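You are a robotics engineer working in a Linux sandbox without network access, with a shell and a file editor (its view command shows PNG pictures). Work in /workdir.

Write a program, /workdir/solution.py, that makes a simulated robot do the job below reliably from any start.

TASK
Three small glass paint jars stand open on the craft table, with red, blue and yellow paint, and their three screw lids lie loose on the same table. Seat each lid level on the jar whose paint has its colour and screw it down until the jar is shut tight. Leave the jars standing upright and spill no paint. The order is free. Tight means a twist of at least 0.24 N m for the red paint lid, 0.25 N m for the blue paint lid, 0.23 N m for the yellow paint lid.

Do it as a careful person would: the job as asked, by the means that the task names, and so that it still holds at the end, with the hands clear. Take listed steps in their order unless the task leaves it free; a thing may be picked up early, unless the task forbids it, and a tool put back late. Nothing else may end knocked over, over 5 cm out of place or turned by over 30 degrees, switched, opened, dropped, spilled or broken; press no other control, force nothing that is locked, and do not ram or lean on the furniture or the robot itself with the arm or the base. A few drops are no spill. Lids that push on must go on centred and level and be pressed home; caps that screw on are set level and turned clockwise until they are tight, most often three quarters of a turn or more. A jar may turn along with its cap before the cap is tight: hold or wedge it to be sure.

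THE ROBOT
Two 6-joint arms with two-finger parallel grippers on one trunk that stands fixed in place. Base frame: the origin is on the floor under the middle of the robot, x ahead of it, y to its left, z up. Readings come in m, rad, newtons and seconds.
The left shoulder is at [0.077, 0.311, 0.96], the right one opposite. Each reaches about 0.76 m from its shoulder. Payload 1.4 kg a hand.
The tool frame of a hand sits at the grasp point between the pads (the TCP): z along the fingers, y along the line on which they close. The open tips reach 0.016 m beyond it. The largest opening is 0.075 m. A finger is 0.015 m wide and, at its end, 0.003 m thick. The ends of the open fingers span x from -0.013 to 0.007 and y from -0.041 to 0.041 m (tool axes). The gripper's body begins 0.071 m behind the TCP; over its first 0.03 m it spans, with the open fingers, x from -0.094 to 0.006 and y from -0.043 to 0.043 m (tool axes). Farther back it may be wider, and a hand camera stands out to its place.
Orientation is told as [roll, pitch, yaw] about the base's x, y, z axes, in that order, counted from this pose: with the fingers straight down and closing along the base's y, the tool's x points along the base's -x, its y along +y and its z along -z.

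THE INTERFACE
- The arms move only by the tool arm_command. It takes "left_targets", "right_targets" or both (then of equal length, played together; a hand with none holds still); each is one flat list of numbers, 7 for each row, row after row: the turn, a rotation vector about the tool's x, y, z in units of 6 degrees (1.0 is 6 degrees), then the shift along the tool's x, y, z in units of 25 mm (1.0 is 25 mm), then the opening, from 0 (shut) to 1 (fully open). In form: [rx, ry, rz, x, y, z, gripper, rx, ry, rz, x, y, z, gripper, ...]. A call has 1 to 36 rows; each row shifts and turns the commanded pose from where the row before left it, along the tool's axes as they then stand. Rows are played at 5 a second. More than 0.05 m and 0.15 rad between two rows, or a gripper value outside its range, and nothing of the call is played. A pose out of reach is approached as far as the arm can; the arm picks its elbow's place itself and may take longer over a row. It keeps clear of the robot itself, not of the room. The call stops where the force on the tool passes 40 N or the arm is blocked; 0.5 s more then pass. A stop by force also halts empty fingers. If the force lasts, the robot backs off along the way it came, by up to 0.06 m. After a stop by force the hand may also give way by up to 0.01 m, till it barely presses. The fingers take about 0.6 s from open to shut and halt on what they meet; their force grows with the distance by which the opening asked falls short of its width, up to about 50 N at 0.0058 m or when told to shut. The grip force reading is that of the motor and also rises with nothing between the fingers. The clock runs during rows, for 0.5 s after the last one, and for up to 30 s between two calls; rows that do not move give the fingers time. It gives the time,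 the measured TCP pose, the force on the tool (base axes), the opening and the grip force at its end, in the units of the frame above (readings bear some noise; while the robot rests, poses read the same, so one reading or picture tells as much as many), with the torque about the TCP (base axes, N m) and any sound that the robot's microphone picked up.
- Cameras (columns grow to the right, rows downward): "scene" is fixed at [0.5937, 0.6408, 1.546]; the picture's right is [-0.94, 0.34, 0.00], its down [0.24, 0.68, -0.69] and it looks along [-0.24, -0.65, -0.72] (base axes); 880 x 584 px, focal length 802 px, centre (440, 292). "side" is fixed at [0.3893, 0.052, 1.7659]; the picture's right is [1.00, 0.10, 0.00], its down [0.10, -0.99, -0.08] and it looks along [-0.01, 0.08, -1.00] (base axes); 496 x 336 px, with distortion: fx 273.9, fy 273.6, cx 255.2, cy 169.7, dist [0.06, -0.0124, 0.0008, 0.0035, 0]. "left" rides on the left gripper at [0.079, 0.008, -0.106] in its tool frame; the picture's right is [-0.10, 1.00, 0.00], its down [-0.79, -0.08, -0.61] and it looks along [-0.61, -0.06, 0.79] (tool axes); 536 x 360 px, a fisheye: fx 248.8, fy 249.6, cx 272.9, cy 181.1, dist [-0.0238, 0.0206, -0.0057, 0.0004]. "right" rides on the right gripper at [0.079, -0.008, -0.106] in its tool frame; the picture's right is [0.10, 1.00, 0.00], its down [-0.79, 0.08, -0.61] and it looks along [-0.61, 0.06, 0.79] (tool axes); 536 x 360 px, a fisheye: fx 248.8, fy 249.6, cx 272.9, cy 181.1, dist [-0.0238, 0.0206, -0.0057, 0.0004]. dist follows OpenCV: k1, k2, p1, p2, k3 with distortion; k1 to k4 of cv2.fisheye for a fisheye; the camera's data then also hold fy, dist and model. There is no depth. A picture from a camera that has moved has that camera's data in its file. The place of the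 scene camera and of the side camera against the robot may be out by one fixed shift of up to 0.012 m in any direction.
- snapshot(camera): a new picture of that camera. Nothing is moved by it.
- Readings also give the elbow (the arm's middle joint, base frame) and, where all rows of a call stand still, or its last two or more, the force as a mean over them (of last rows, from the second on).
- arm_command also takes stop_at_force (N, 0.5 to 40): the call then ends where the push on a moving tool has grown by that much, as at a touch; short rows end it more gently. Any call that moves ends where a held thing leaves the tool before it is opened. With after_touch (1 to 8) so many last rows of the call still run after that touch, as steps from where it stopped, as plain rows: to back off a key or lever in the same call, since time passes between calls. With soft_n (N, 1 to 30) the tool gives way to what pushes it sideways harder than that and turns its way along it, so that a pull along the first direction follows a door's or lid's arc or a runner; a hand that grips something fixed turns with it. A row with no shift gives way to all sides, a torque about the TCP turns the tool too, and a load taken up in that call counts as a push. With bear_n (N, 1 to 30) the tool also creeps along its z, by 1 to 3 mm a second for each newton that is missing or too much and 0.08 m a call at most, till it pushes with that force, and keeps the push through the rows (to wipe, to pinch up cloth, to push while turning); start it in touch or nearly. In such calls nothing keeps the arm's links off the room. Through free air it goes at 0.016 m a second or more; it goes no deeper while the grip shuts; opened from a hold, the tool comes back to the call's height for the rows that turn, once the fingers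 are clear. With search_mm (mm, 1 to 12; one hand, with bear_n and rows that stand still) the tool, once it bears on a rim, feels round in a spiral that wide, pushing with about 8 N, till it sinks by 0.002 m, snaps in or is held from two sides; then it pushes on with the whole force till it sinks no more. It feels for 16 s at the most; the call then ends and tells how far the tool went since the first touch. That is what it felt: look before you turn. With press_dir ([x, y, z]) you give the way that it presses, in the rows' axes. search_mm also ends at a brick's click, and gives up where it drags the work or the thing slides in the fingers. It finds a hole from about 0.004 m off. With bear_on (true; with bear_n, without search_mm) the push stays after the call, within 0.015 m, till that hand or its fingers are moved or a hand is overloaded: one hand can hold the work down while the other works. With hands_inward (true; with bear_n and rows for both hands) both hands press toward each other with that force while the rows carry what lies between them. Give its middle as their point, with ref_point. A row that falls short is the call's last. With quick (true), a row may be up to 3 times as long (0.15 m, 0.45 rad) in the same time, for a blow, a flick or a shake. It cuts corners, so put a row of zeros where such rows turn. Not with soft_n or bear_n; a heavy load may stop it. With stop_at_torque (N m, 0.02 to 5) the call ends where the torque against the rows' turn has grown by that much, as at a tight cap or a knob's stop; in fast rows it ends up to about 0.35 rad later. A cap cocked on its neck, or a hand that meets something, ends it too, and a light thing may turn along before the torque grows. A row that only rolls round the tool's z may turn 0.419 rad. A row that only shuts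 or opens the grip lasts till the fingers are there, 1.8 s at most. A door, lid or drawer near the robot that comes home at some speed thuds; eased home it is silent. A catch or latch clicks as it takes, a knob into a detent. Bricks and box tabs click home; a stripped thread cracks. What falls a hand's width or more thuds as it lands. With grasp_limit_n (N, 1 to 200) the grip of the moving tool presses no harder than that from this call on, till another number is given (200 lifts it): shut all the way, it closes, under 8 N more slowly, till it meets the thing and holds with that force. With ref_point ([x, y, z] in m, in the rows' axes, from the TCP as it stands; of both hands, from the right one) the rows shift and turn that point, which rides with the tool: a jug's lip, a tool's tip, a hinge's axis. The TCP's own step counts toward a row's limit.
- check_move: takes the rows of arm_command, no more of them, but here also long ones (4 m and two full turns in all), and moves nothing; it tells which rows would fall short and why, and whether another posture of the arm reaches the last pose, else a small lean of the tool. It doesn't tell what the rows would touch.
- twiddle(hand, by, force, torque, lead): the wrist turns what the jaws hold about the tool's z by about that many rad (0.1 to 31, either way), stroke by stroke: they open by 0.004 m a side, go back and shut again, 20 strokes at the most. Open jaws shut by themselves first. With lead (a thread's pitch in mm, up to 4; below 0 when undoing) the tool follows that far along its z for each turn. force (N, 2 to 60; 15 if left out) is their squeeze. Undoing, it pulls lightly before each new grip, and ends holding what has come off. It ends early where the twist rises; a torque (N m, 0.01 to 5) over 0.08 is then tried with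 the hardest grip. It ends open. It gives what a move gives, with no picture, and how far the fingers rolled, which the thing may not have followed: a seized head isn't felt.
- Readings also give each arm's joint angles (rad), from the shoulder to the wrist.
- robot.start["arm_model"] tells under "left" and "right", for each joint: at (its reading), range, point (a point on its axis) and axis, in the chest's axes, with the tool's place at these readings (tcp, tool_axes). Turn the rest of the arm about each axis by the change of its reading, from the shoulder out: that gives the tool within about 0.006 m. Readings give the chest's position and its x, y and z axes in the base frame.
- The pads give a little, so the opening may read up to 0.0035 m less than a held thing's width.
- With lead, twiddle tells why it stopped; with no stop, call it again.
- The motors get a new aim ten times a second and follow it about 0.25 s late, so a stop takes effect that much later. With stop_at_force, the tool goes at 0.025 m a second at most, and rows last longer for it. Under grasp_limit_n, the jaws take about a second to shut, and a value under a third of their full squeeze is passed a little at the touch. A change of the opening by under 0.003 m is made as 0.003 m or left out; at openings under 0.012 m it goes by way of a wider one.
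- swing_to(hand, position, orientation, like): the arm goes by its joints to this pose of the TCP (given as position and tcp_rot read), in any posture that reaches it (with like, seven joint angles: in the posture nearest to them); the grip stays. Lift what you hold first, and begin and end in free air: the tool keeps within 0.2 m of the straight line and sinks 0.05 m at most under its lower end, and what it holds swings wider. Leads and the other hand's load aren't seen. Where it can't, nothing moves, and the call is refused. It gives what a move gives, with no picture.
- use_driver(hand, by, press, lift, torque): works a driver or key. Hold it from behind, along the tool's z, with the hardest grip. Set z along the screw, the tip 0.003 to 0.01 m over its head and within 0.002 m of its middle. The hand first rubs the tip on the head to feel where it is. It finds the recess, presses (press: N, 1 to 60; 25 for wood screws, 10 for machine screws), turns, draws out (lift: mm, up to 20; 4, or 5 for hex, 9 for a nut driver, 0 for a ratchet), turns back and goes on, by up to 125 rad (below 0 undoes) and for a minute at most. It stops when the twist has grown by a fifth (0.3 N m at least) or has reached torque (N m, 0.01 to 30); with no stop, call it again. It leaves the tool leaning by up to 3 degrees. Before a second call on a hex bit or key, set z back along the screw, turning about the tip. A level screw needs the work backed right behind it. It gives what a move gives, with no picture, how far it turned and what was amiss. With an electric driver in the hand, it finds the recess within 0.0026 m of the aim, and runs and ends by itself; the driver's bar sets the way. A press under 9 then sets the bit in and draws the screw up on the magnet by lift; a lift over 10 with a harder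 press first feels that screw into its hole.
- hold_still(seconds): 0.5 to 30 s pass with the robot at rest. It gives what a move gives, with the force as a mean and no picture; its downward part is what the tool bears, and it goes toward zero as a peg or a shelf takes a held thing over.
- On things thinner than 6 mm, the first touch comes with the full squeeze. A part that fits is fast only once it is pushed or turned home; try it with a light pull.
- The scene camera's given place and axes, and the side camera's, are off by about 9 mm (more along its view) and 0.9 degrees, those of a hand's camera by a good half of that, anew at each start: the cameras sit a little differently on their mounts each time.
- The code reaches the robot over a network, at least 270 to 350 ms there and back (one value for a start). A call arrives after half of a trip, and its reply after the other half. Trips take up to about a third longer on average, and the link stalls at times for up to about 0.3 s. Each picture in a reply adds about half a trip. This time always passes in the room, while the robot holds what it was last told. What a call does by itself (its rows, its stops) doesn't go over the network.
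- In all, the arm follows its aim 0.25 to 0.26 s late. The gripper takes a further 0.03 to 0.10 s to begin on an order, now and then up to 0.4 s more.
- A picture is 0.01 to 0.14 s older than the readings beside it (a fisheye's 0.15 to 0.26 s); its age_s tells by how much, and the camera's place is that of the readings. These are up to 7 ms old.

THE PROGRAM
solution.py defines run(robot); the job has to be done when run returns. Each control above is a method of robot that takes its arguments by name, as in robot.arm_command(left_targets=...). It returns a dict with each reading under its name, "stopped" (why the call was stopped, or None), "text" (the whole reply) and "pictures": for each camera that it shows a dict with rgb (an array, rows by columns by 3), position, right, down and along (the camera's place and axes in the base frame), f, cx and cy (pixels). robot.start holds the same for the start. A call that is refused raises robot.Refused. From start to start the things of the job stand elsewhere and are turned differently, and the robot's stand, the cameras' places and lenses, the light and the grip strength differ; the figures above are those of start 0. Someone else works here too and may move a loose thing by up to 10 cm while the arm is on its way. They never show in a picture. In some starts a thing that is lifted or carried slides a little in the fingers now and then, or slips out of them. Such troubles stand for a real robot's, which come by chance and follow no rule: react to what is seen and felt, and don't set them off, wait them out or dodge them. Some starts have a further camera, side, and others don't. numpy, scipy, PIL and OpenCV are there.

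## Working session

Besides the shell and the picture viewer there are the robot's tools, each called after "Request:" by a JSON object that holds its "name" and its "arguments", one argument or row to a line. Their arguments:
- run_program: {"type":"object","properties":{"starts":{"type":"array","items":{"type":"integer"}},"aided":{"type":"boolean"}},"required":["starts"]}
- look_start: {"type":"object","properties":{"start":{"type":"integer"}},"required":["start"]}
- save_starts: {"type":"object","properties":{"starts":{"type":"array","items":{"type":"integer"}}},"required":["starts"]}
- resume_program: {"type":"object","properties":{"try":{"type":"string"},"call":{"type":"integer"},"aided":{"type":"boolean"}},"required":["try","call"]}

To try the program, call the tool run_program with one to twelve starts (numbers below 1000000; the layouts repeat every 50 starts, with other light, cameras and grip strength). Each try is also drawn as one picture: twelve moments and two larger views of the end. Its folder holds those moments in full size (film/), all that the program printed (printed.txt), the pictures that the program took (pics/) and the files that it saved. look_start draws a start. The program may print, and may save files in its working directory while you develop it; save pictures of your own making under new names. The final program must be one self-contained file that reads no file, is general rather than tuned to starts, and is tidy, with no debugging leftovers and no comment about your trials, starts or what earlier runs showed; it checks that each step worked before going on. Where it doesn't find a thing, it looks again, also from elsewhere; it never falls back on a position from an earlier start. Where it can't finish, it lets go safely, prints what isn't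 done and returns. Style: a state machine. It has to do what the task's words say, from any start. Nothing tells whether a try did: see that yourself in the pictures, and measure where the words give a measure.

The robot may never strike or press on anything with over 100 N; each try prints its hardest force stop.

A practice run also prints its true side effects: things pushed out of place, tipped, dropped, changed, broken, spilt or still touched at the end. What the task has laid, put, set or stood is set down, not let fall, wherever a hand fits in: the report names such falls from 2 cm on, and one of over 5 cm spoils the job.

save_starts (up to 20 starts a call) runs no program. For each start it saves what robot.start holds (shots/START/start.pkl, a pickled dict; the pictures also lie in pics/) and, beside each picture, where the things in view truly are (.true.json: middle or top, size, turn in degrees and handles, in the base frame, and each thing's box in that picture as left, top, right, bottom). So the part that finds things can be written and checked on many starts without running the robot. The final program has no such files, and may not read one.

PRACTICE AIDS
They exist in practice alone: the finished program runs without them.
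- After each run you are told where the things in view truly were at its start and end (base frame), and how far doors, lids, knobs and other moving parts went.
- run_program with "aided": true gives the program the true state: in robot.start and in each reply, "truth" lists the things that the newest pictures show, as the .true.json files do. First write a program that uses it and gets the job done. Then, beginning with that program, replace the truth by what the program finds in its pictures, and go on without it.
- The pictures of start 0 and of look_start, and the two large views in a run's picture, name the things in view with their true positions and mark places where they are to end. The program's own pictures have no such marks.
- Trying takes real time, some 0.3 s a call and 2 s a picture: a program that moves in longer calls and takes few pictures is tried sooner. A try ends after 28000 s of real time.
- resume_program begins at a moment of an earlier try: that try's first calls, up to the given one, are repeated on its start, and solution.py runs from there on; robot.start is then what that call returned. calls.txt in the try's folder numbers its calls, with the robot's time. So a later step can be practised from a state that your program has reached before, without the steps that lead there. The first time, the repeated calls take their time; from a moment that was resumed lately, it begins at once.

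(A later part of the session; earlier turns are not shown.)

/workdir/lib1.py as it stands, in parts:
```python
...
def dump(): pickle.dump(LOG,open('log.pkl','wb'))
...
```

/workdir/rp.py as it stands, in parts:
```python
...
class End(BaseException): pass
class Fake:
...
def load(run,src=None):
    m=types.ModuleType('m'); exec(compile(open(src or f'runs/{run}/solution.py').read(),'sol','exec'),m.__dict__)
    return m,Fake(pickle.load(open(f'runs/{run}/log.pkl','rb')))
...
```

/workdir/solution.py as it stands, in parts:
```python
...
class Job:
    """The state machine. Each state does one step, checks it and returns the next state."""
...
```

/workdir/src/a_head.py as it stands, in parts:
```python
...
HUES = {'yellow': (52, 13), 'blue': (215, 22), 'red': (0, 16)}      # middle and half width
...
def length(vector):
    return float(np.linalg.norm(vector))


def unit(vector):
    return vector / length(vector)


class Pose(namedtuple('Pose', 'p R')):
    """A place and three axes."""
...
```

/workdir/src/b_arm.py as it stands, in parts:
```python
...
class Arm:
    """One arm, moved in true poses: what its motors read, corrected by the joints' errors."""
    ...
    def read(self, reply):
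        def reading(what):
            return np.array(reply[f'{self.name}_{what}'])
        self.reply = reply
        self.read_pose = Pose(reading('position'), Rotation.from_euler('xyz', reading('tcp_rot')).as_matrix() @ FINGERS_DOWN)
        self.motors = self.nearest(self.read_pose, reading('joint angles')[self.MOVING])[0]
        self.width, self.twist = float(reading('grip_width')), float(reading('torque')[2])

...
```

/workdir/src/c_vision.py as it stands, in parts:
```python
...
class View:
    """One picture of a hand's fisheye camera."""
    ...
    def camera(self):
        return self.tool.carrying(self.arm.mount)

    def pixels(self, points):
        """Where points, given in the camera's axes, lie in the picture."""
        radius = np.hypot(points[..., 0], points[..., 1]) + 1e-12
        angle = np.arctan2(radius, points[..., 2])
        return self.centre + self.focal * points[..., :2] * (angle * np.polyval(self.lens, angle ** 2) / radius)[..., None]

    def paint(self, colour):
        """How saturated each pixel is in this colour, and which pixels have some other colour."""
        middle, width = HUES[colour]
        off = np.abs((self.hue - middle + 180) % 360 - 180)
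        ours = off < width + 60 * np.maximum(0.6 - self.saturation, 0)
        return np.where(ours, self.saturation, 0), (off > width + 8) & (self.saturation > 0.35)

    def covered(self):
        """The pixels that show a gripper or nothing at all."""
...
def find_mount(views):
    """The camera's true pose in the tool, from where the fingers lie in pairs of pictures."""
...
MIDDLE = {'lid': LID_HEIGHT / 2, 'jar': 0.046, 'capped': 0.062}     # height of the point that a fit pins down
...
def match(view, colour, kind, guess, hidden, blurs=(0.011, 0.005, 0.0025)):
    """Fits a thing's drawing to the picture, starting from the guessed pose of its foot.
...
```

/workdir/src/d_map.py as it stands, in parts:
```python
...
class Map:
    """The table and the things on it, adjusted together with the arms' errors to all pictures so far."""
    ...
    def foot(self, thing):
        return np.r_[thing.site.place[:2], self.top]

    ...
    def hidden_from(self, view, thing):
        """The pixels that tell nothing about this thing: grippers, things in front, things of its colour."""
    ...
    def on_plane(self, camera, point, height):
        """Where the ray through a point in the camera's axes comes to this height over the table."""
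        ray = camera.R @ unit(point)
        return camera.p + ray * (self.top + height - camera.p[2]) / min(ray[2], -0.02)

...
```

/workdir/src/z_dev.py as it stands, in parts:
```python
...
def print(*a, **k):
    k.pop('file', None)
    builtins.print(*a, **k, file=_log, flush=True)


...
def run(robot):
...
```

```bash
cd /workdir; cat rp.py; echo -----; cat lp.py; echo -----; cat c11.py; echo -----; cat ev.py; echo ----; cat c10.py; echo ----; cat r7.py; echo ----; cat t3.py; ls runs; ls shots | head -60
```

```text
"""offline replay of a logged run with that run's own program"""
import pickle,sys,types,io,contextlib,numpy as np
class End(BaseException): pass
class Fake:
    class Refused(Exception): pass
    def __init__(s,L): s.L=L; s.i=0; s.start=L[0][2]
    def __getattr__(s,name):
        def call(**kw):
            s.i+=1
            if s.i>=len(s.L) or s.L[s.i][0]!=name: raise End()
            return s.L[s.i][2]
        return call
def load(run,src=None):
    m=types.ModuleType('m'); exec(compile(open(src or f'runs/{run}/solution.py').read(),'sol','exec'),m.__dict__)
    return m,Fake(pickle.load(open(f'runs/{run}/log.pkl','rb')))
def truth(r,colour,kind):
    for t in r.get('truth',[]):
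        if t['name']==f'{colour} paint {kind}': return t
-----
import sys,pickle,numpy as np
from PIL import Image, ImageDraw
# lp.py out.png ncols scale run:idx[@l,t,r,b] ...
out,nc,sc=sys.argv[1],int(sys.argv[2]),float(sys.argv[3])
cache={};ims=[]
for a in sys.argv[4:]:
    crop=None
    if '@' in a:
        a,c=a.split('@');crop=tuple(map(int,c.split(',')))
    r,i=a.split(':')
    if r not in cache: cache[r]=pickle.load(open(f'runs/{r}/log.pkl','rb'))
    for k in i.split(','):
        k=min((j for j,c in enumerate(cache[r]) if c[0]=='snapshot'),key=lambda j:abs(j-int(k)))
        p=list(cache[r][k][2]['pictures'].values())[0]
        im=Image.fromarray(p['rgb'])
        if crop: im=im.crop(crop)
        im=im.resize((int(im.width*sc),int(im.height*sc)),Image.BICUBIC)
        ImageDraw.Draw(im).text((3,3),f'{r}:{k}',fill=(0,255,0))
        ims.append(im)
w=max(i.width for i in ims);h=max(i.height for i in ims)
M=Image.new('RGB',(w*nc,h*((len(ims)+nc-1)//nc)))
for k,i in enumerate(ims): M.paste(i,(k%nc*w,k//nc*h))
M.save(out)
-----
import pickle,sys,numpy as np
np.set_printoptions(precision=1,suppress=True,linewidth=200)
# c11.py run first last name...
L=pickle.load(open(f'runs/{sys.argv[1]}/log.pkl','rb'))
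for i in range(int(sys.argv[2]),int(sys.argv[3])+1):
    n,kw,r=L[i]
    tr={t['name']:t for t in r.get('truth',[])}
    o=''
    for nm in sys.argv[4:]:
        t=tr.get({'r':'red','b':'blue','y':'yellow'}[nm[0]]+' paint '+{'j':'jar','l':'lid'}[nm[1]])
        o+=f" | {nm} "+(f"{np.array(t['centre'])*1e3} y{t['yaw']:.0f} t{t['tilt']}" if t else '-')
    if n!='arm_command': print(i,n,kw,o); continue
    h='left' if 'left_targets' in kw else 'right'; rows=np.reshape(kw[h+'_targets'],(-1,7))
    ex=[l for l in r['text'].split('\n') if not l.startswith(('time_s', 'left_', 'right_', 'chest', 'right joints', 'left joints')) and l.strip()]
    print(i,h[0],f"t{r['time_s']}",len(rows),np.array(r[h+'_position'])*1e3,np.degrees(r[h+'_tcp_rot']).round(),'w',r[h+'_grip_width'],'F',r[h+'_force'],o,' '.join(ex)[:100])
-----
"""events in a logged run: jumps of untouched things, slides in the hand, tilts"""
import pickle,sys,numpy as np
from scipy.spatial.transform import Rotation as Ro
np.set_printoptions(precision=0,suppress=True,linewidth=200)
def events(run):
    L=pickle.load(open(f'runs/{run}/log.pkl','rb'))
    last={};rel={};hands={};out=[];tilt={}
    for i,(n,kw,r) in enumerate(L):
        for h in ('left','right'):
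            if h+'_position' in r: hands[h]=(np.array(r[h+'_position']),Ro.from_euler('xyz',r[h+'_tcp_rot']).as_matrix(),r[h+'_grip_width'],r[h+'_grip_force'])
        for t in r.get('truth',[]):
            nm=t['name']; c=np.array(t['centre'])
            near=[h for h,(p,R,w,f) in hands.items() if np.linalg.norm(p-c)<0.06]
            if nm in last:
                d=c-last[nm][0]
                if np.linalg.norm(d)>0.006 and not near and not last[nm][2]: out.append(f'#{last[nm][1]}-{i} JUMP {nm} {d*1e3} to {c*1e3}')
            last[nm]=(c,i,near)
            if 'paint' not in nm: continue
            if 'jar' in nm and t['tilt']>=7: tilt.setdefault(nm,[]).append((i,t['tilt']))
            if 'lid' in nm and t['tilt']>=10 and not near: tilt.setdefault(nm,[]).append((i,t['tilt']))
            held=[h for h in near if hands[h][3]>10 and abs(hands[h][2]-(0.043 if 'lid' in nm else 0.0505))<0.002 and np.linalg.norm(hands[h][0]-c)<0.025]
            if nm in rel and n=='arm_command':
                h,v,k=rel[nm]; p,R,w,f=hands[h]; dv=R.T@(c-p)-v
                if np.linalg.norm(dv)>0.0035 and h+'_targets' in kw and kw[h+'_targets'][-1]==0: out.append(f'#{i} slide {nm} {dv*1e3} w{w} z{c[2]} t{t["tilt"]}')
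            if held: p,R,w,f=hands[held[0]]; rel[nm]=(held[0],R.T@(c-p),i)
            else: rel.pop(nm,None)
    for nm,v in tilt.items(): out.append(f'tilt {nm} max {max(v,key=lambda x:x[1])} n{len(v)} first #{v[0][0]}')
    return out
if __name__=='__main__':
    for run in sys.argv[1:]:
        print('==',run); print('\n'.join('  '+e for e in events(run)[:25]))
----
import pickle,sys,re,numpy as np
np.set_printoptions(precision=1,suppress=True,linewidth=200)
for r in sys.argv[1:]:
    L=pickle.load(open(f'runs/{r}/log.pkl','rb'))
    T=open(f'runs/{r}/printed.txt').read()
    for m in re.finditer(r'seat_lid (\w+)\n   look#(\d+)(.*)\n   held.*\n   seated at (\S+)',T):
        i=int(m.group(2)); print(r,m.group(1),m.group(4))
        h=L[i][1]['camera']; p0=np.array(L[i-1][2][h+'_position']); yaw=L[i-1][2][h+'_tcp_rot'][2]
        c,s=np.cos(yaw),np.sin(yaw);R=np.array([[c,s,0],[-s,c,0],[0,0,1]])
        j0=None
        for k in range(i-1,i+5):
            if k==i: continue
            q=L[k][2]; tr={t['name']:t for t in q['truth']}
            j,l=tr.get(m.group(1)+' paint jar'),tr.get(m.group(1)+' paint lid')
            if j0 is None: j0=np.array(j['centre'])*[1,1,0]+[0,0,.76]
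            f=lambda t: f"{R@(np.array(t['centre'])-j0)*1e3} t{t['tilt']}" if t else None
            print('    ',k,R@(np.array(q[h+'_position'])-p0)*1e3,np.degrees(q[h+'_tcp_rot'])[1].round(1),R@q[h+'_force'],'jar',f(j),'lid',f(l))
----
from rp import *
m,f=load('017_start1')
a,b=m.Arm(f,'right'),m.Arm(f,'left')
foot=np.array([0.32,-0.3,0.76])
for tilt in (82,78,74,71):
    H=b.hand(m.holding_pose(foot,-50,tilt),0.051)
    for lean in (-10,-15,-20,-25):
        o=f'tilt {tilt} lean {lean}: '
        for op in (0.055,0.062):
          for sw in (0,20,26,35,45):
            T=a.hand(m.Pose.placing(np.array([0.002,0,0.009]),foot+0.0695*m.UP,m.tool_axes(-50+sw,lean)),op)
            g=(np.linalg.norm(T[:,None,:3]-H[None,:,:3],axis=2)-T[:,None,3]-H[None,:,3]).min()
            o+=f'{g*1e3:5.1f} '
          o+=' | '
        print(o)
----
import sys,time
exec(''.join(open(f'src/{f}.py').read() for f in ('a_head','b_arm','c_vision','d_map','e_plan')))
from common import load
np.set_printoptions(precision=3,suppress=True,linewidth=200)
class RB: pass
def setup(s):
    d,th=load(s); rb=RB(); rb.start=d
    arms=[Arm(rb,'right'),Arm(rb,'left')]; M=Map(arms); b=np.array(th['blue paint lid']['centre']); M.edge=b[0]-0.14
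    for t in M.things:
        t.expect_at(th[f'{t.colour} paint {t.kind}']['centre'] if f'{t.colour} paint {t.kind}' in th else b+[0.01,0.15,0])
    return arms,M,Planner(M)
def desc(t): return f'{t.grasp.arm.name[0]} s{t.grasp.swing:.0f} t{t.grasp.tilt} lift{t.lift} n{len(t.path)}' if t else 'NONE'
if __name__=='__main__':
  for s in map(int,sys.argv[1:]):
    arms,M,P=setup(s)
    for c in HUES:
        t0=time.time(); jar,lid=M.jars[c],M.lids[c]; home=M.foot(jar)
        turner=min(arms,key=lambda a:length(M.foot(lid)-a.pivots[0])); o=f'{s} {c[0]} {turner.name[0]} '
        if not P.station(turner,jar,home,0.01):
            W=P.work_places(turner,jar); t=P.trip(jar,W,arms); o+=f'W{len(W)} jar[{desc(t)}]'
            if not t: print(o,'!!!!'); continue
            jar.expect_at(t.path[-1])
        f=M.foot(jar); st=P.station(turner,jar,f,0.003); o+=f' at {f[:2]} hd {st and (int(st.heading),st.tilt,round(float(st.room),3))}'
        t=P.trip(lid,P.places_round(lid,f,0.06,0.11),[turner],21); o+=f' lid[{desc(t)}]'
        if t: o+=f' hook {P.hook_heading(t.grasp,jar)}'[:11]
        lid.on_table=False; jar.kind='capped'
        if length(f-home)>0.02:
            t=P.trip(jar,P.places_round(jar,home,0,0.03),arms); o+=f' back[{desc(t)}]'
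            if t: jar.expect_at(t.path[-1]); o+=f' {length(t.path[-1]-home):.3f}'
        print(o,f'{time.time()-t0:.1f}s',flush=True)
003_start0
004_start0
005_start0
006_start0
006_start1
006_start2
007_start0
008_start0
009_start0
010_start0
011_start0
012_start0
013_start1
013_start2
013_start3
013_start4
013_start5
013_start6
014_start0
015_start1
016_start0
017_start1
017_start10
017_start11
017_start12
017_start2
017_start3
018_start100
018_start101
018_start102
018_start103
018_start104
018_start105
018_start106
018_start107
018_start108
018_start109
018_start110
018_start111
0
1
10
11
12
13
14
15
16
17
18
19
2
20
21
22
23
24
25
26
27
28
29
3
30
31
32
33
34
35
36
37
38
39
4
5
6
7
8
9
```

```bash
cd /workdir; cp -r src src_017; cat common.py; ls runs/018_start100 runs/018_start100/pics | head -20; python3 c11.py 017_start11 170 176 rj rl; grep -n "cannot be made\|no longer" runs/017_start1/printed.txt | head
```

```text
import json,pickle,glob
import numpy as np
def load(s):
    d=pickle.load(open(f'/workdir/shots/{s}/start.pkl','rb'))
    th={}
    for f in sorted(glob.glob(f'/workdir/shots/{s}/pics/*.true.json')):
        for t in json.load(open(f))['things']:
            if 'size' in t or t['name'] not in th: th[t['name']]=t
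    return d,th
runs/018_start100:
calls.txt
dev.txt
film
film.png
pics
printed.txt
solution.py

runs/018_start100/pics:
000_left.json
000_left.png
000_right.json
000_right.png
000_scene.json
000_scene.png
000_side.json
000_side.png
003_right.json
003_right.png
170 l t326.2 5 [601.5 -33.2 885.1] [  2. -41. -34.] w 0.07 F [-3.6, 2.3, -0.5]  | rj [523.  99. 794.] y135 t0 | rl [520. 170. 767.] y-90 t0 
171 snapshot {'camera': 'left'}  | rj [523.  99. 794.] y135 t0 | rl [520. 170. 767.] y-90 t0
172 l t329.9 7 [512.1  97.8 873.9] [  2. -14. -41.] w 0.07 F [6.0, -3.5, 0.7]  | rj [523.  99. 794.] y135 t0 | rl [520. 170. 767.] y-90 t0 
173 snapshot {'camera': 'left'}  | rj [523.  99. 794.] y135 t0 | rl [520. 170. 767.] y-90 t0
174 l t333.5 10 [528.9  94.7 805.5] [  2. -15. -41.] w 0.07 F [0.0, -0.1, 2.0]  | rj [523.  99. 794.] y135 t0 | rl [520. 170. 767.] y-90 t0 
175 r t334.6 1 [ 236.7 -415.8 1023.2] [ 2.  2. -4.] w 0.075 F [1.3, 0.4, -0.4]  | rj [523.  99. 794.] y135 t0 | rl [520. 170. 767.] y-90 t0 
176 l t336.4 5 [527.1  96.7 874.1] [  2. -15. -41.] w 0.07 F [5.6, -2.6, -0.5]  | rj [523.  99. 794.] y135 t0 | rl [520. 170. 767.] y-90 t0 
85:hold_jar: the blue jar cannot be made out
```

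```bash
cd /workdir; python3 lp.py v/a.png 2 1.0 017_start1:301 017_start11:172
```

```text
(no output)
```

View /workdir/v/a.png

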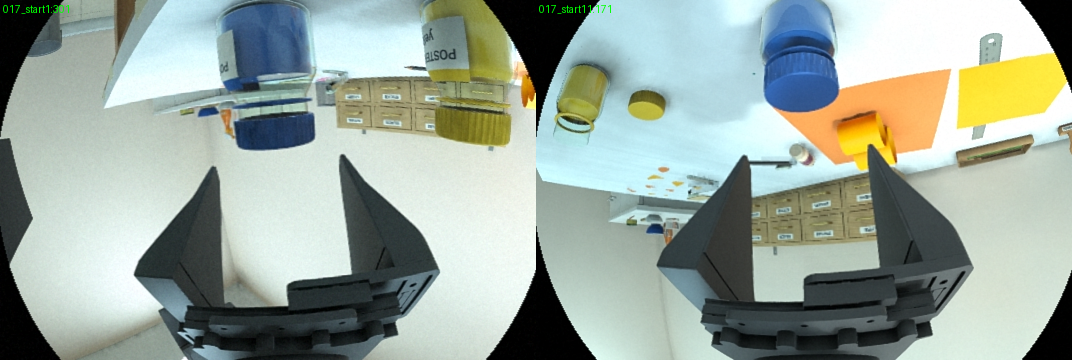

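```bash
cd /workdir; cat > g1.py <<'E'
from rp import *
import cv2
np.set_printoptions(precision=3,suppress=True,linewidth=200)
m,f=load('017_start1')
job=m.Job(f)
take=job.map.take_in
def ti(view):
    if f.i==301:
        t=job.map.jars['blue']; hid=job.map.hidden_from(view,t)
        s=m.match(view,'blue',t.kind,m.Pose(job.map.foot(t),np.eye(3)),hid)
        print(t.kind,s and (s.misfit,s.shown,s.size), (view.camera.R@m.unit(s.point)))
        sat,fo=view.paint('blue')
        im=np.hstack([view.rgb,np.dstack([sat*255,hid*120,fo*255]).astype(np.uint8)])
        cv2.imwrite('v/a.png',im[:200,:,::-1]); raise End()
    take(view)
job.map.take_in=ti
with contextlib.redirect_stdout(io.StringIO()) as o:
    try: job.run()
    except End: pass
print(o.getvalue()[-300:])
E
time python3 g1.py
```

```text
-0.49
   twist 4: 0.17 -0.17   twist -22: 0.48 -0.33   twist -26: 0.66 -0.49
   held [-2.1 -0.1 11.2] [-1.7 -0.  12.4] 0.026
   held [-2.5 -0.1 12.5] [-1.7 -0.  12.4] 0.051
   seated at 0.0669
capped (np.float64(0.22550651725117), np.float64(0.9337786948716444), 1.0017028570449602) [ 0.7 -0.7  0.1]

real	0m16.864s
user	0m15.358s
sys	0m0.416s
```

View /workdir/v/a.png

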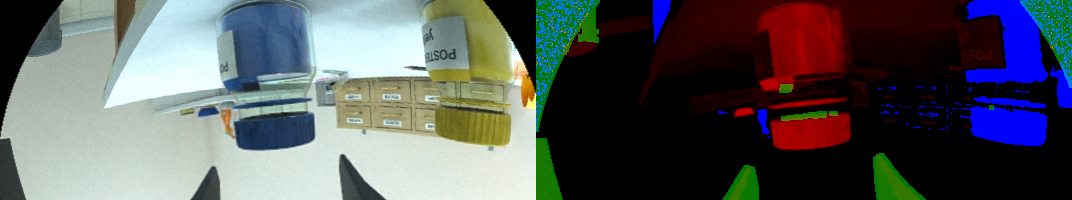

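```bash
cd /workdir; cat > s1.py <<'E'
"""candidates in survey views, labelled by truth"""
import sys,pickle,glob,os
from rp import truth,Fake
exec(''.join(open(f'src_017/{f}.py').read() for f in ('a_head','b_arm','c_vision','d_map')))
def survey(run):
    L=pickle.load(open(f'runs/{run}/log.pkl','rb')); f=Fake(L)
    arms={n:Arm(f,n) for n in ('right','left')}; views=[]; T={}
    for n,kw,r in L:
        for t in r.get('truth',[]): T.setdefault(t['name'],np.array(t['centre']))
        if n=='arm_command':
            for a in arms.values(): a.read(r)
        if n=='snapshot':
            views.append(View(r['pictures'][kw['camera']],arms[kw['camera']]))
            if len(views)%4==0: views[-1].arm.mount=find_mount(views[-4:])
            if len(views)==8: break
    return list(arms.values()),views,T
if __name__=='__main__':
  out=[]
  for run in sys.argv[2:]:
    arms,views,T=survey(run); M=Map(arms); M.edge=T['blue paint lid'][0]-0.14
    for vi,view in enumerate(views):
      camera=view.camera; hidden=view.covered()
      for colour in HUES:
        blobs = cv2.morphologyEx((view.paint(colour)[0] > 0.33) & ~hidden * np.uint8(1), cv2.MORPH_CLOSE, np.ones((3, 3)))
        depth = cv2.GaussianBlur(cv2.distanceTransform(blobs, cv2.DIST_L2, 5), (0, 0), 1.5)
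        for bi in range(12):
            row, column = np.unravel_index(depth.argmax(), depth.shape)
            if depth[row, column] < 3: break
            cv2.circle(depth, (int(column), int(row)), int(1.6 * depth[row, column]) + 3, 0, -1)
            for kind in ('jar','lid'):
                place = M.on_plane(camera, view.rays[row, column], MIDDLE[kind])
                if not (M.edge - 0.02 < place[0] < M.edge + 0.45 and abs(place[1]) < 0.45): continue
                s=match(view,colour,kind,Pose(np.r_[place[:2], M.top], np.eye(3)), hidden)
                if not s: continue
                p=M.on_plane(camera,s.point,MIDDLE[kind]); ratio=length(p-camera.p)/length(s.point)
                out.append(dict(run=run,vi=vi,colour=colour,bi=bi,kind=kind,p=p,misfit=s.misfit,shown=s.shown,ratio=ratio,size=s.size,px=view.pixels(s.point),dist=length(s.point),edge=M.edge,
                    d=length((p-T[f'{colour} paint {kind}'])[:2]),dother=length((p-T[f'{colour} paint {"jar" if kind=="lid" else "lid"}'])[:2])))
    print(run,len(out),flush=True)
  pickle.dump(out,open(sys.argv[1],'wb'))
E
(python3 s1.py v/c_a.pkl 016_start0 017_start1 017_start2 017_start3 017_start10 017_start11 017_start12 > v/a.log 2>&1 &) ; time python3 s1.py v/c_b.pkl 018_start101 018_start103 018_start104 018_start105 018_start106 018_start107 018_start111; sleep 15; cat v/a.log
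```

```text
018_start101 202
018_start103 373
018_start104 553
018_start105 729
018_start106 883
018_start107 1053
018_start111 1261
016_start0 196
017_start1 421
017_start2 625
017_start3 780
017_start10 971
017_start11 1157
017_start12 1331
real	0m44.109s
user	0m37.186s
sys	0m0.244s
```

```bash
cd /workdir; cat > s2.py <<'E'
import pickle,numpy as np
np.set_printoptions(precision=3,suppress=True,linewidth=200)
C=pickle.load(open('v/c_a.pkl','rb'))+pickle.load(open('v/c_b.pkl','rb'))
for kind in ('jar','lid'):
    X=[c for c in C if c['kind']==kind]
    ok=lambda c: c['shown']>0.65 and c['misfit']<(0.16 if kind=='lid' else 0.22) and abs(c['ratio']-1)<0.12
    for name,sel in (('true',lambda c:c['d']<0.045 and c['d']<c['dother']),('other kind',lambda c:c['dother']<0.05 and c['dother']<=c['d']),('false',lambda c:min(c['d'],c['dother'])>0.05)):
        Y=[c for c in X if sel(c)]; Z=[c for c in Y if ok(c)]
        print(kind,name,len(Y),'pass',len(Z))
        if Z:
            for k in ('misfit','ratio','shown','d'): print('    ',k,np.percentile([c[k] for c in Z],[0,5,25,50,75,95,100]))
        if name!='true':
            for c in Z[:25]: print('       ',c['run'],c['vi'],c['colour'],c['p'][:2],f"x-edge {c['p'][0]-c['edge']:.2f} m{c['misfit']:.2f} r{c['ratio']:.2f} v{c['shown']:.2f} dist{c['dist']:.2f} d{c['d']:.3f} do{c['dother']:.3f}")
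E
python3 s2.py
```

```text
jar true 314 pass 241
     misfit [0.054 0.08  0.096 0.109 0.124 0.173 0.219]
     ratio [0.885 0.915 0.933 0.949 0.969 1.001 1.106]
     shown [0.655 0.802 1.    1.    1.    1.    1.   ]
     d [0.001 0.005 0.014 0.02  0.028 0.038 0.044]
jar other kind 181 pass 17
     misfit [0.108 0.11  0.122 0.142 0.176 0.191 0.209]
     ratio [0.88  0.882 0.9   0.914 0.929 0.949 0.955]
     shown [0.715 0.75  0.891 1.    1.    1.    1.   ]
     d [0.044 0.063 0.104 0.116 0.119 0.149 0.15 ]
        016_start0 3 red [0.504 0.173] x-edge 0.18 m0.15 r0.88 v1.00 dist0.45 d0.079 do0.034
        017_start3 3 red [0.518 0.169] x-edge 0.20 m0.13 r0.90 v1.00 dist0.44 d0.070 do0.048
        017_start3 4 yellow [ 0.477 -0.175] x-edge 0.16 m0.18 r0.90 v1.00 dist0.53 d0.116 do0.048
        017_start3 4 red [0.456 0.167] x-edge 0.14 m0.12 r0.92 v0.92 dist0.41 d0.119 do0.015
        017_start12 4 red [0.471 0.166] x-edge 0.10 m0.16 r0.93 v0.88 dist0.41 d0.150 do0.049
        017_start12 7 blue [0.549 0.017] x-edge 0.18 m0.11 r0.89 v1.00 dist0.36 d0.044 do0.039
        018_start101 4 blue [ 0.379 -0.019] x-edge 0.11 m0.13 r0.88 v0.76 dist0.42 d0.149 do0.033
        018_start103 4 red [0.452 0.17 ] x-edge 0.13 m0.11 r0.91 v0.83 dist0.40 d0.121 do0.018
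        018_start106 0 red [0.403 0.195] x-edge 0.13 m0.16 r0.90 v1.00 dist0.52 d0.119 do0.030
        018_start106 4 red [0.403 0.215] x-edge 0.13 m0.11 r0.91 v0.89 dist0.40 d0.117 do0.018
        018_start107 0 red [0.463 0.203] x-edge 0.14 m0.21 r0.92 v1.00 dist0.54 d0.104 do0.019
        018_start107 1 blue [0.456 0.041] x-edge 0.14 m0.14 r0.95 v0.90 dist0.38 d0.119 do0.029
        018_start107 1 red [0.466 0.18 ] x-edge 0.15 m0.19 r0.93 v1.00 dist0.51 d0.116 do0.040
        018_start107 2 blue [0.456 0.042] x-edge 0.14 m0.14 r0.95 v0.90 dist0.38 d0.119 do0.028
        018_start107 2 red [0.467 0.181] x-edge 0.15 m0.18 r0.93 v1.00 dist0.51 d0.116 do0.039
        018_start107 3 red [0.464 0.192] x-edge 0.14 m0.18 r0.89 v1.00 dist0.43 d0.110 do0.029
        018_start111 4 red [0.497 0.161] x-edge 0.13 m0.12 r0.96 v0.71 dist0.40 d0.067 do0.024
jar false 913 pass 60
     misfit [0.104 0.111 0.123 0.146 0.175 0.207 0.213]
     ratio [0.883 0.888 0.914 0.953 0.989 1.096 1.108]
     shown [0.656 0.682 0.775 0.999 1.    1.    1.   ]
     d [0.05  0.052 0.061 0.08  0.129 0.322 0.385]
        016_start0 0 red [0.51  0.202] x-edge 0.19 m0.15 r0.93 v1.00 dist0.56 d0.056 do0.052
        016_start0 1 red [0.424 0.088] x-edge 0.10 m0.16 r0.96 v0.82 dist0.42 d0.196 do0.094
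        016_start0 2 red [0.424 0.088] x-edge 0.10 m0.16 r0.97 v0.80 dist0.42 d0.196 do0.094
        016_start0 3 yellow [ 0.744 -0.071] x-edge 0.42 m0.20 r1.11 v1.00 dist0.44 d0.352 do0.273
        016_start0 4 yellow [ 0.478 -0.157] x-edge 0.16 m0.18 r0.90 v1.00 dist0.54 d0.075 do0.061
        016_start0 7 yellow [ 0.478 -0.153] x-edge 0.16 m0.18 r0.88 v1.00 dist0.43 d0.076 do0.065
        017_start2 3 red [0.482 0.16 ] x-edge 0.21 m0.12 r0.90 v1.00 dist0.43 d0.053 do0.063
        017_start3 0 red [0.523 0.182] x-edge 0.20 m0.11 r0.94 v1.00 dist0.54 d0.057 do0.054
        017_start3 1 red [0.433 0.086] x-edge 0.11 m0.12 r0.98 v0.68 dist0.41 d0.189 do0.092
        017_start3 2 red [0.433 0.086] x-edge 0.11 m0.12 r0.98 v0.68 dist0.41 d0.189 do0.092
        017_start10 1 blue [ 0.58  -0.155] x-edge 0.21 m0.12 r1.00 v0.67 dist0.37 d0.050 do0.143
        017_start10 1 red [0.49 0.05] x-edge 0.12 m0.19 r0.95 v0.90 dist0.42 d0.144 do0.076
        017_start10 1 red [0.604 0.049] x-edge 0.23 m0.14 r0.94 v1.00 dist0.50 d0.061 do0.110
        017_start10 1 red [0.604 0.048] x-edge 0.23 m0.16 r0.97 v1.00 dist0.48 d0.062 do0.110
        017_start10 2 blue [ 0.58  -0.155] x-edge 0.21 m0.12 r1.00 v0.67 dist0.37 d0.050 do0.143
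        017_start10 2 red [0.49 0.05] x-edge 0.12 m0.18 r0.95 v0.90 dist0.42 d0.144 do0.076
        017_start10 2 red [0.604 0.049] x-edge 0.23 m0.14 r0.94 v1.00 dist0.50 d0.061 do0.110
        017_start10 2 red [0.604 0.048] x-edge 0.23 m0.15 r0.98 v1.00 dist0.48 d0.062 do0.110
        017_start10 4 yellow [ 0.5   -0.211] x-edge 0.13 m0.21 r0.92 v1.00 dist0.57 d0.101 do0.077
        017_start10 7 yellow [ 0.496 -0.186] x-edge 0.13 m0.21 r0.90 v1.00 dist0.45 d0.077 do0.098
        017_start10 7 blue [ 0.571 -0.095] x-edge 0.20 m0.15 r0.93 v0.97 dist0.42 d0.054 do0.089
        017_start11 0 yellow [ 0.747 -0.112] x-edge 0.38 m0.16 r1.10 v0.73 dist0.54 d0.278 do0.211
        017_start11 0 blue [ 0.544 -0.055] x-edge 0.17 m0.13 r0.91 v1.00 dist0.48 d0.075 do0.082
        017_start11 0 red [0.459 0.091] x-edge 0.09 m0.16 r0.96 v0.74 dist0.44 d0.064 do0.100
        017_start11 1 blue [ 0.54  -0.064] x-edge 0.17 m0.13 r0.89 v1.00 dist0.42 d0.083 do0.090
lid true 276 pass 257
     misfit [0.037 0.051 0.062 0.074 0.087 0.122 0.158]
     ratio [0.88  0.895 0.92  0.939 0.958 0.974 1.011]
     shown [0.779 0.889 1.    1.    1.    1.    1.   ]
     d [0.001 0.003 0.01  0.016 0.025 0.036 0.045]
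lid other kind 334 pass 3
     misfit [0.153 0.154 0.155 0.156 0.157 0.159 0.159]
     ratio [0.894 0.895 0.898 0.901 0.965 1.017 1.03 ]
     shown [1. 1. 1. 1. 1. 1. 1.]
     d [0.043 0.043 0.043 0.043 0.077 0.103 0.11 ]
        016_start0 0 yellow [ 0.41  -0.166] x-edge 0.09 m0.16 r1.03 v1.00 dist0.38 d0.110 do0.012
        018_start111 1 yellow [ 0.518 -0.223] x-edge 0.15 m0.16 r0.90 v1.00 dist0.34 d0.043 do0.043
        018_start111 2 yellow [ 0.519 -0.223] x-edge 0.15 m0.15 r0.89 v1.00 dist0.34 d0.043 do0.043
lid false 561 pass 4
     misfit [0.1   0.1   0.102 0.103 0.106 0.11  0.111]
     ratio [0.883 0.883 0.884 0.895 0.908 0.913 0.915]
     shown [0.992 0.993 0.998 1.    1.    1.    1.   ]
     d [0.051 0.051 0.051 0.053 0.055 0.055 0.055]
        016_start0 1 red [0.438 0.131] x-edge 0.12 m0.11 r0.88 v0.99 dist0.53 d0.051 do0.157
        017_start11 0 blue [ 0.471 -0.018] x-edge 0.10 m0.10 r0.91 v1.00 dist0.47 d0.055 do0.135
        017_start11 2 blue [ 0.471 -0.02 ] x-edge 0.10 m0.10 r0.88 v1.00 dist0.42 d0.055 do0.135
        018_start111 0 blue [ 0.474 -0.016] x-edge 0.10 m0.10 r0.91 v1.00 dist0.47 d0.051 do0.132
```

```bash
cd /workdir; grep -h "^left \[\|^right \[" runs/016*/printed.txt runs/017*/printed.txt; grep -h "look#" runs/017_start1/printed.txt | head -14 | cut -c1-250
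```

```text
right [ 0.1 -0.6 -0.7 -1.1 -1.   2.4  0.1  0.   0.7] [-0.1  5.  -4.7]
left [-1.  -0.4 -0.5  0.2 -0.9 -2.5  0.1  0.   0.3] [ 1.  -0.7 -8.9]
right [ 1.7 -1.3  0.6 -2.5  1.7 -1.1  0.1  0.   0.6] [ 1.1 -1.6 -2. ]
left [-1.   0.3 -0.2  0.9 -0.1  0.2  0.   0.   0.5] [ 4.9 -3.8 -0.8]
right [-0.2 -0.6 -0.  -0.9 -1.3 -5.6  0.1  0.   0.4] [-3.1 -0.5  2.8]
left [ 0.5 -0.9 -0.1 -0.6  1.2  0.3  0.1  0.   0.5] [ 3.8 -0.9  1.1]
right [ 2.3 -1.2  0.2 -4.3  0.9 -2.6  0.1  0.   0.7] [-3.3  2.9  4.1]
left [-2.4 -0.  -0.2  0.8 -0.9  1.5  0.1  0.1  0.5] [-3.5 -0.2  0.8]
right [-1.1 -0.6 -0.2 -0.1 -2.6 -1.3  0.1  0.1  0.4] [ 1.3  0.1 -0.1]
left [ 0.4 -1.2 -0.1 -1.   0.5  1.4  0.1  0.1  0.5] [-9.   0.5  5.3]
right [-1.  -0.4  0.8 -1.9 -2.6  1.   0.1  0.1  0.6] [-1.2  0.1 -5.5]
left [-0.3 -0.5 -0.  -0.2 -0.6  0.5  0.1  0.1  0.6] [ 3.8  0.8 -0.1]
right [ 0.8 -0.3 -0.3 -1.6 -0.8 -0.4  0.1  0.1  0.4] [2.8 2.5 6.9]
left [-2.1 -0.1  0.1  1.2 -2.6  0.7  0.1  0.1  0.3] [-2.6 -0.4  5.3]
   look#16 r top 760.0 edge 258 | rj? 
   look#16 r top 758.0 edge 258 | rj? 
   look#16 r top 758.0 edge 258 | rj? 
   look#16 r top 756.7 edge 258
   look#16 l top 756.1 edge 258
   look#16 l top 755.9 edge 258
   look#16 l top 755.9 edge 258
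   look#16 l top 756.2 edge 258
   look#19 r top 756.3 edge 270 | yj [ 6.4 -1.2 -3.6] m0.10 v1.0 s1.02 | yl [ 7.8  1.3 -3.7] m0.03 v0.6 s0.98 | Tjar [ 383. -226.  794.] y-4.0 t0 | Tlid [ 460. -260.  767.] y-90.0 t0
   look#29 r top 756.2 edge 270 | yj [ 7.  -1.2 -3.7] m0.10 v1.0 s1.01 | yl [ 7.6  1.9 -3.4] m0.04 v0.8 s0.97 | Tjar [ 311. -240.  794.] y-4.0 t0 | Tlid [ 460. -260.  767.] y-90.0 t0
   look#31 r top 755.6 edge 271 | yj  | yl [ 6.7 -1.1 -4.7] m0.04 v1.0 s1.00 | Tjar [ 311. -240.  794.] y-4.0 t0 | Tlid [ 460. -260.  767.] y-90.0 t0
   look#33 r top 755.5 edge 271 | yj  | yl [ 7.4  0.3 -4.4] m0.04 v1.0 s1.01 | Tjar [ 311. -240.  794.] y-4.0 t0 | Tlid [ 460. -260.  767.] y-90.0 t0
   look#44 r top 755.5 edge 271 | yj [ 6.4 -0.7 -4.5] m0.07 v0.9 s1.00 | Tjar [ 311. -240.  794.] y-4.0 t0 | Tlid [ 298. -246.  871.] y-83.0 t18
   look#56 r top 755.5 edge 271 | yj [ 6.3 -2.2 -4.6] m0.09 v0.9 s1.00 | yl  | Tjar [ 311. -239.  794.] y-8.0 t0 | Tlid [ 358. -211.  767.] y-78.0 t0
```

```bash
cd /workdir; cat > fin.py <<'E'
"""end state of logged runs: jar shifts, lid heights"""
import pickle,sys,numpy as np
np.set_printoptions(precision=0,suppress=True)
for run in sys.argv[1:]:
    L=pickle.load(open(f'runs/{run}/log.pkl','rb')); a={};b={}
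    for n,kw,r in L:
        for t in r.get('truth',[]): a.setdefault(t['name'],t); b[t['name']]=t
    o=run
    for c in ('yellow','blue','red'):
        j,l=f'{c} paint jar',f'{c} paint lid'
        o+=f" | {c[0]} shift {np.linalg.norm(np.subtract(a[j]['centre'],b[j]['centre']))*1e3:.0f} tilt {b[j]['tilt']} lid {np.subtract(b[l]['centre'],b[j]['centre'])*1e3}"
    print(o)
E
python3 fin.py 016_start0 017_start1 017_start2 017_start3 017_start10 017_start11 017_start12; tail -5 runs/017_start2/printed.txt | cut -c1-300; grep -h "twist" runs/017_start3/printed.txt | cut -c1-200 | head -30
```

```text
016_start0 | y shift 3 tilt 0 lid [ 0.  0. 30.] | b shift 2 tilt 0 lid [-1.  0. 30.] | r shift 4 tilt 0 lid [ 0.  0. 30.]
017_start1 | y shift 8 tilt 0 lid [ 0.  0. 30.] | b shift 11 tilt 0 lid [ 0.  0. 30.] | r shift 3 tilt 0 lid [ 0.  0. 30.]
017_start2 | y shift 235 tilt 0 lid [ 53. -19. -27.] | b shift 11 tilt 0 lid [ 0.  0. 30.] | r shift 4 tilt 0 lid [ 0.  0. 30.]
017_start3 | y shift 8 tilt 0 lid [ 0.  0. 30.] | b shift 6 tilt 0 lid [ 0.  0. 30.] | r shift 9 tilt 0 lid [ 0.  0. 30.]
017_start10 | y shift 4 tilt 0 lid [ 0.  0. 30.] | b shift 214 tilt 0 lid [ 88. 179. -27.] | r shift 10 tilt 0 lid [ 0.  0. 30.]
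017_start11 | y shift 0 tilt 0 lid [ 77. -11. -27.] | b shift 14 tilt 0 lid [ 0.  0. 30.] | r shift 17 tilt 0 lid [ 0.  0. 30.]
017_start12 | y shift 167 tilt 0 lid [ 46.  92. -27.] | b shift 11 tilt 0 lid [ 0.  0. 30.] | r shift 123 tilt 0 lid [ 0.  0. 30.]
Done: the blue jar is shut tight.
Done: the red jar is shut tight.
right [-1.  -0.4  0.8 -1.9 -2.6  1.   0.1  0.1  0.6] [-1.2  0.1 -5.5]
left [-0.3 -0.5 -0.  -0.2 -0.6  0.5  0.1  0.1  0.6] [ 3.8  0.8 -0.1]
troubles {'yellow': 7} cpu 27
   twist 0: 0.07 -0.03   twist -26: 0.06 -0.09
   twist 0: 0.09 -0.06   twist -26: 0.08 -0.02
   twist 0: 0.05 -0.06   twist -26: 0.07 -0.08
   twist 0: 0.08 -0.05   twist -26: 0.07 -0.1
   twist 0: 0.09 0.02   twist -26: 0.36 -0.26
   twist 20: 0.38 -0.27   twist 14: 0.47 -0.33   twist 8: 0.5 -0.36
   twist 4: 0.42 -0.38   twist -2: 0.68 -0.55
   twist 0: 0.1 -0.01   twist -26: 0.1 -0.1
   twist 0: 0.09 -0.07   twist -26: 0.06 -0.05
   twist 0: 0.11 -0.05   twist -26: 0.1 0.0
   twist 0: 0.08 0.01   twist -26: 0.11 -0.01
   twist 0: 0.08 -0.03   twist -26: 0.33 -0.25
   twist 20: 0.42 -0.28   twist 14: 0.46 -0.36   twist 8: 0.6 -0.46
   twist 4: 0.49 -0.34
   twist 0: 0.11 -0.08   twist -26: 0.1 -0.07
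   twist 0: 0.04 -0.04   twist -26: 0.06 -0.07
   twist 0: 0.06 -0.09   twist -26: 0.14 -0.09
   twist 0: 0.05 -0.04   twist -26: 0.08 -0.09
   twist 0: 0.09 -0.05   twist -26: 0.31 -0.27
   twist 20: 0.41 -0.23   twist 14: 0.48 -0.32
   twist 4: 0.49 -0.34
```

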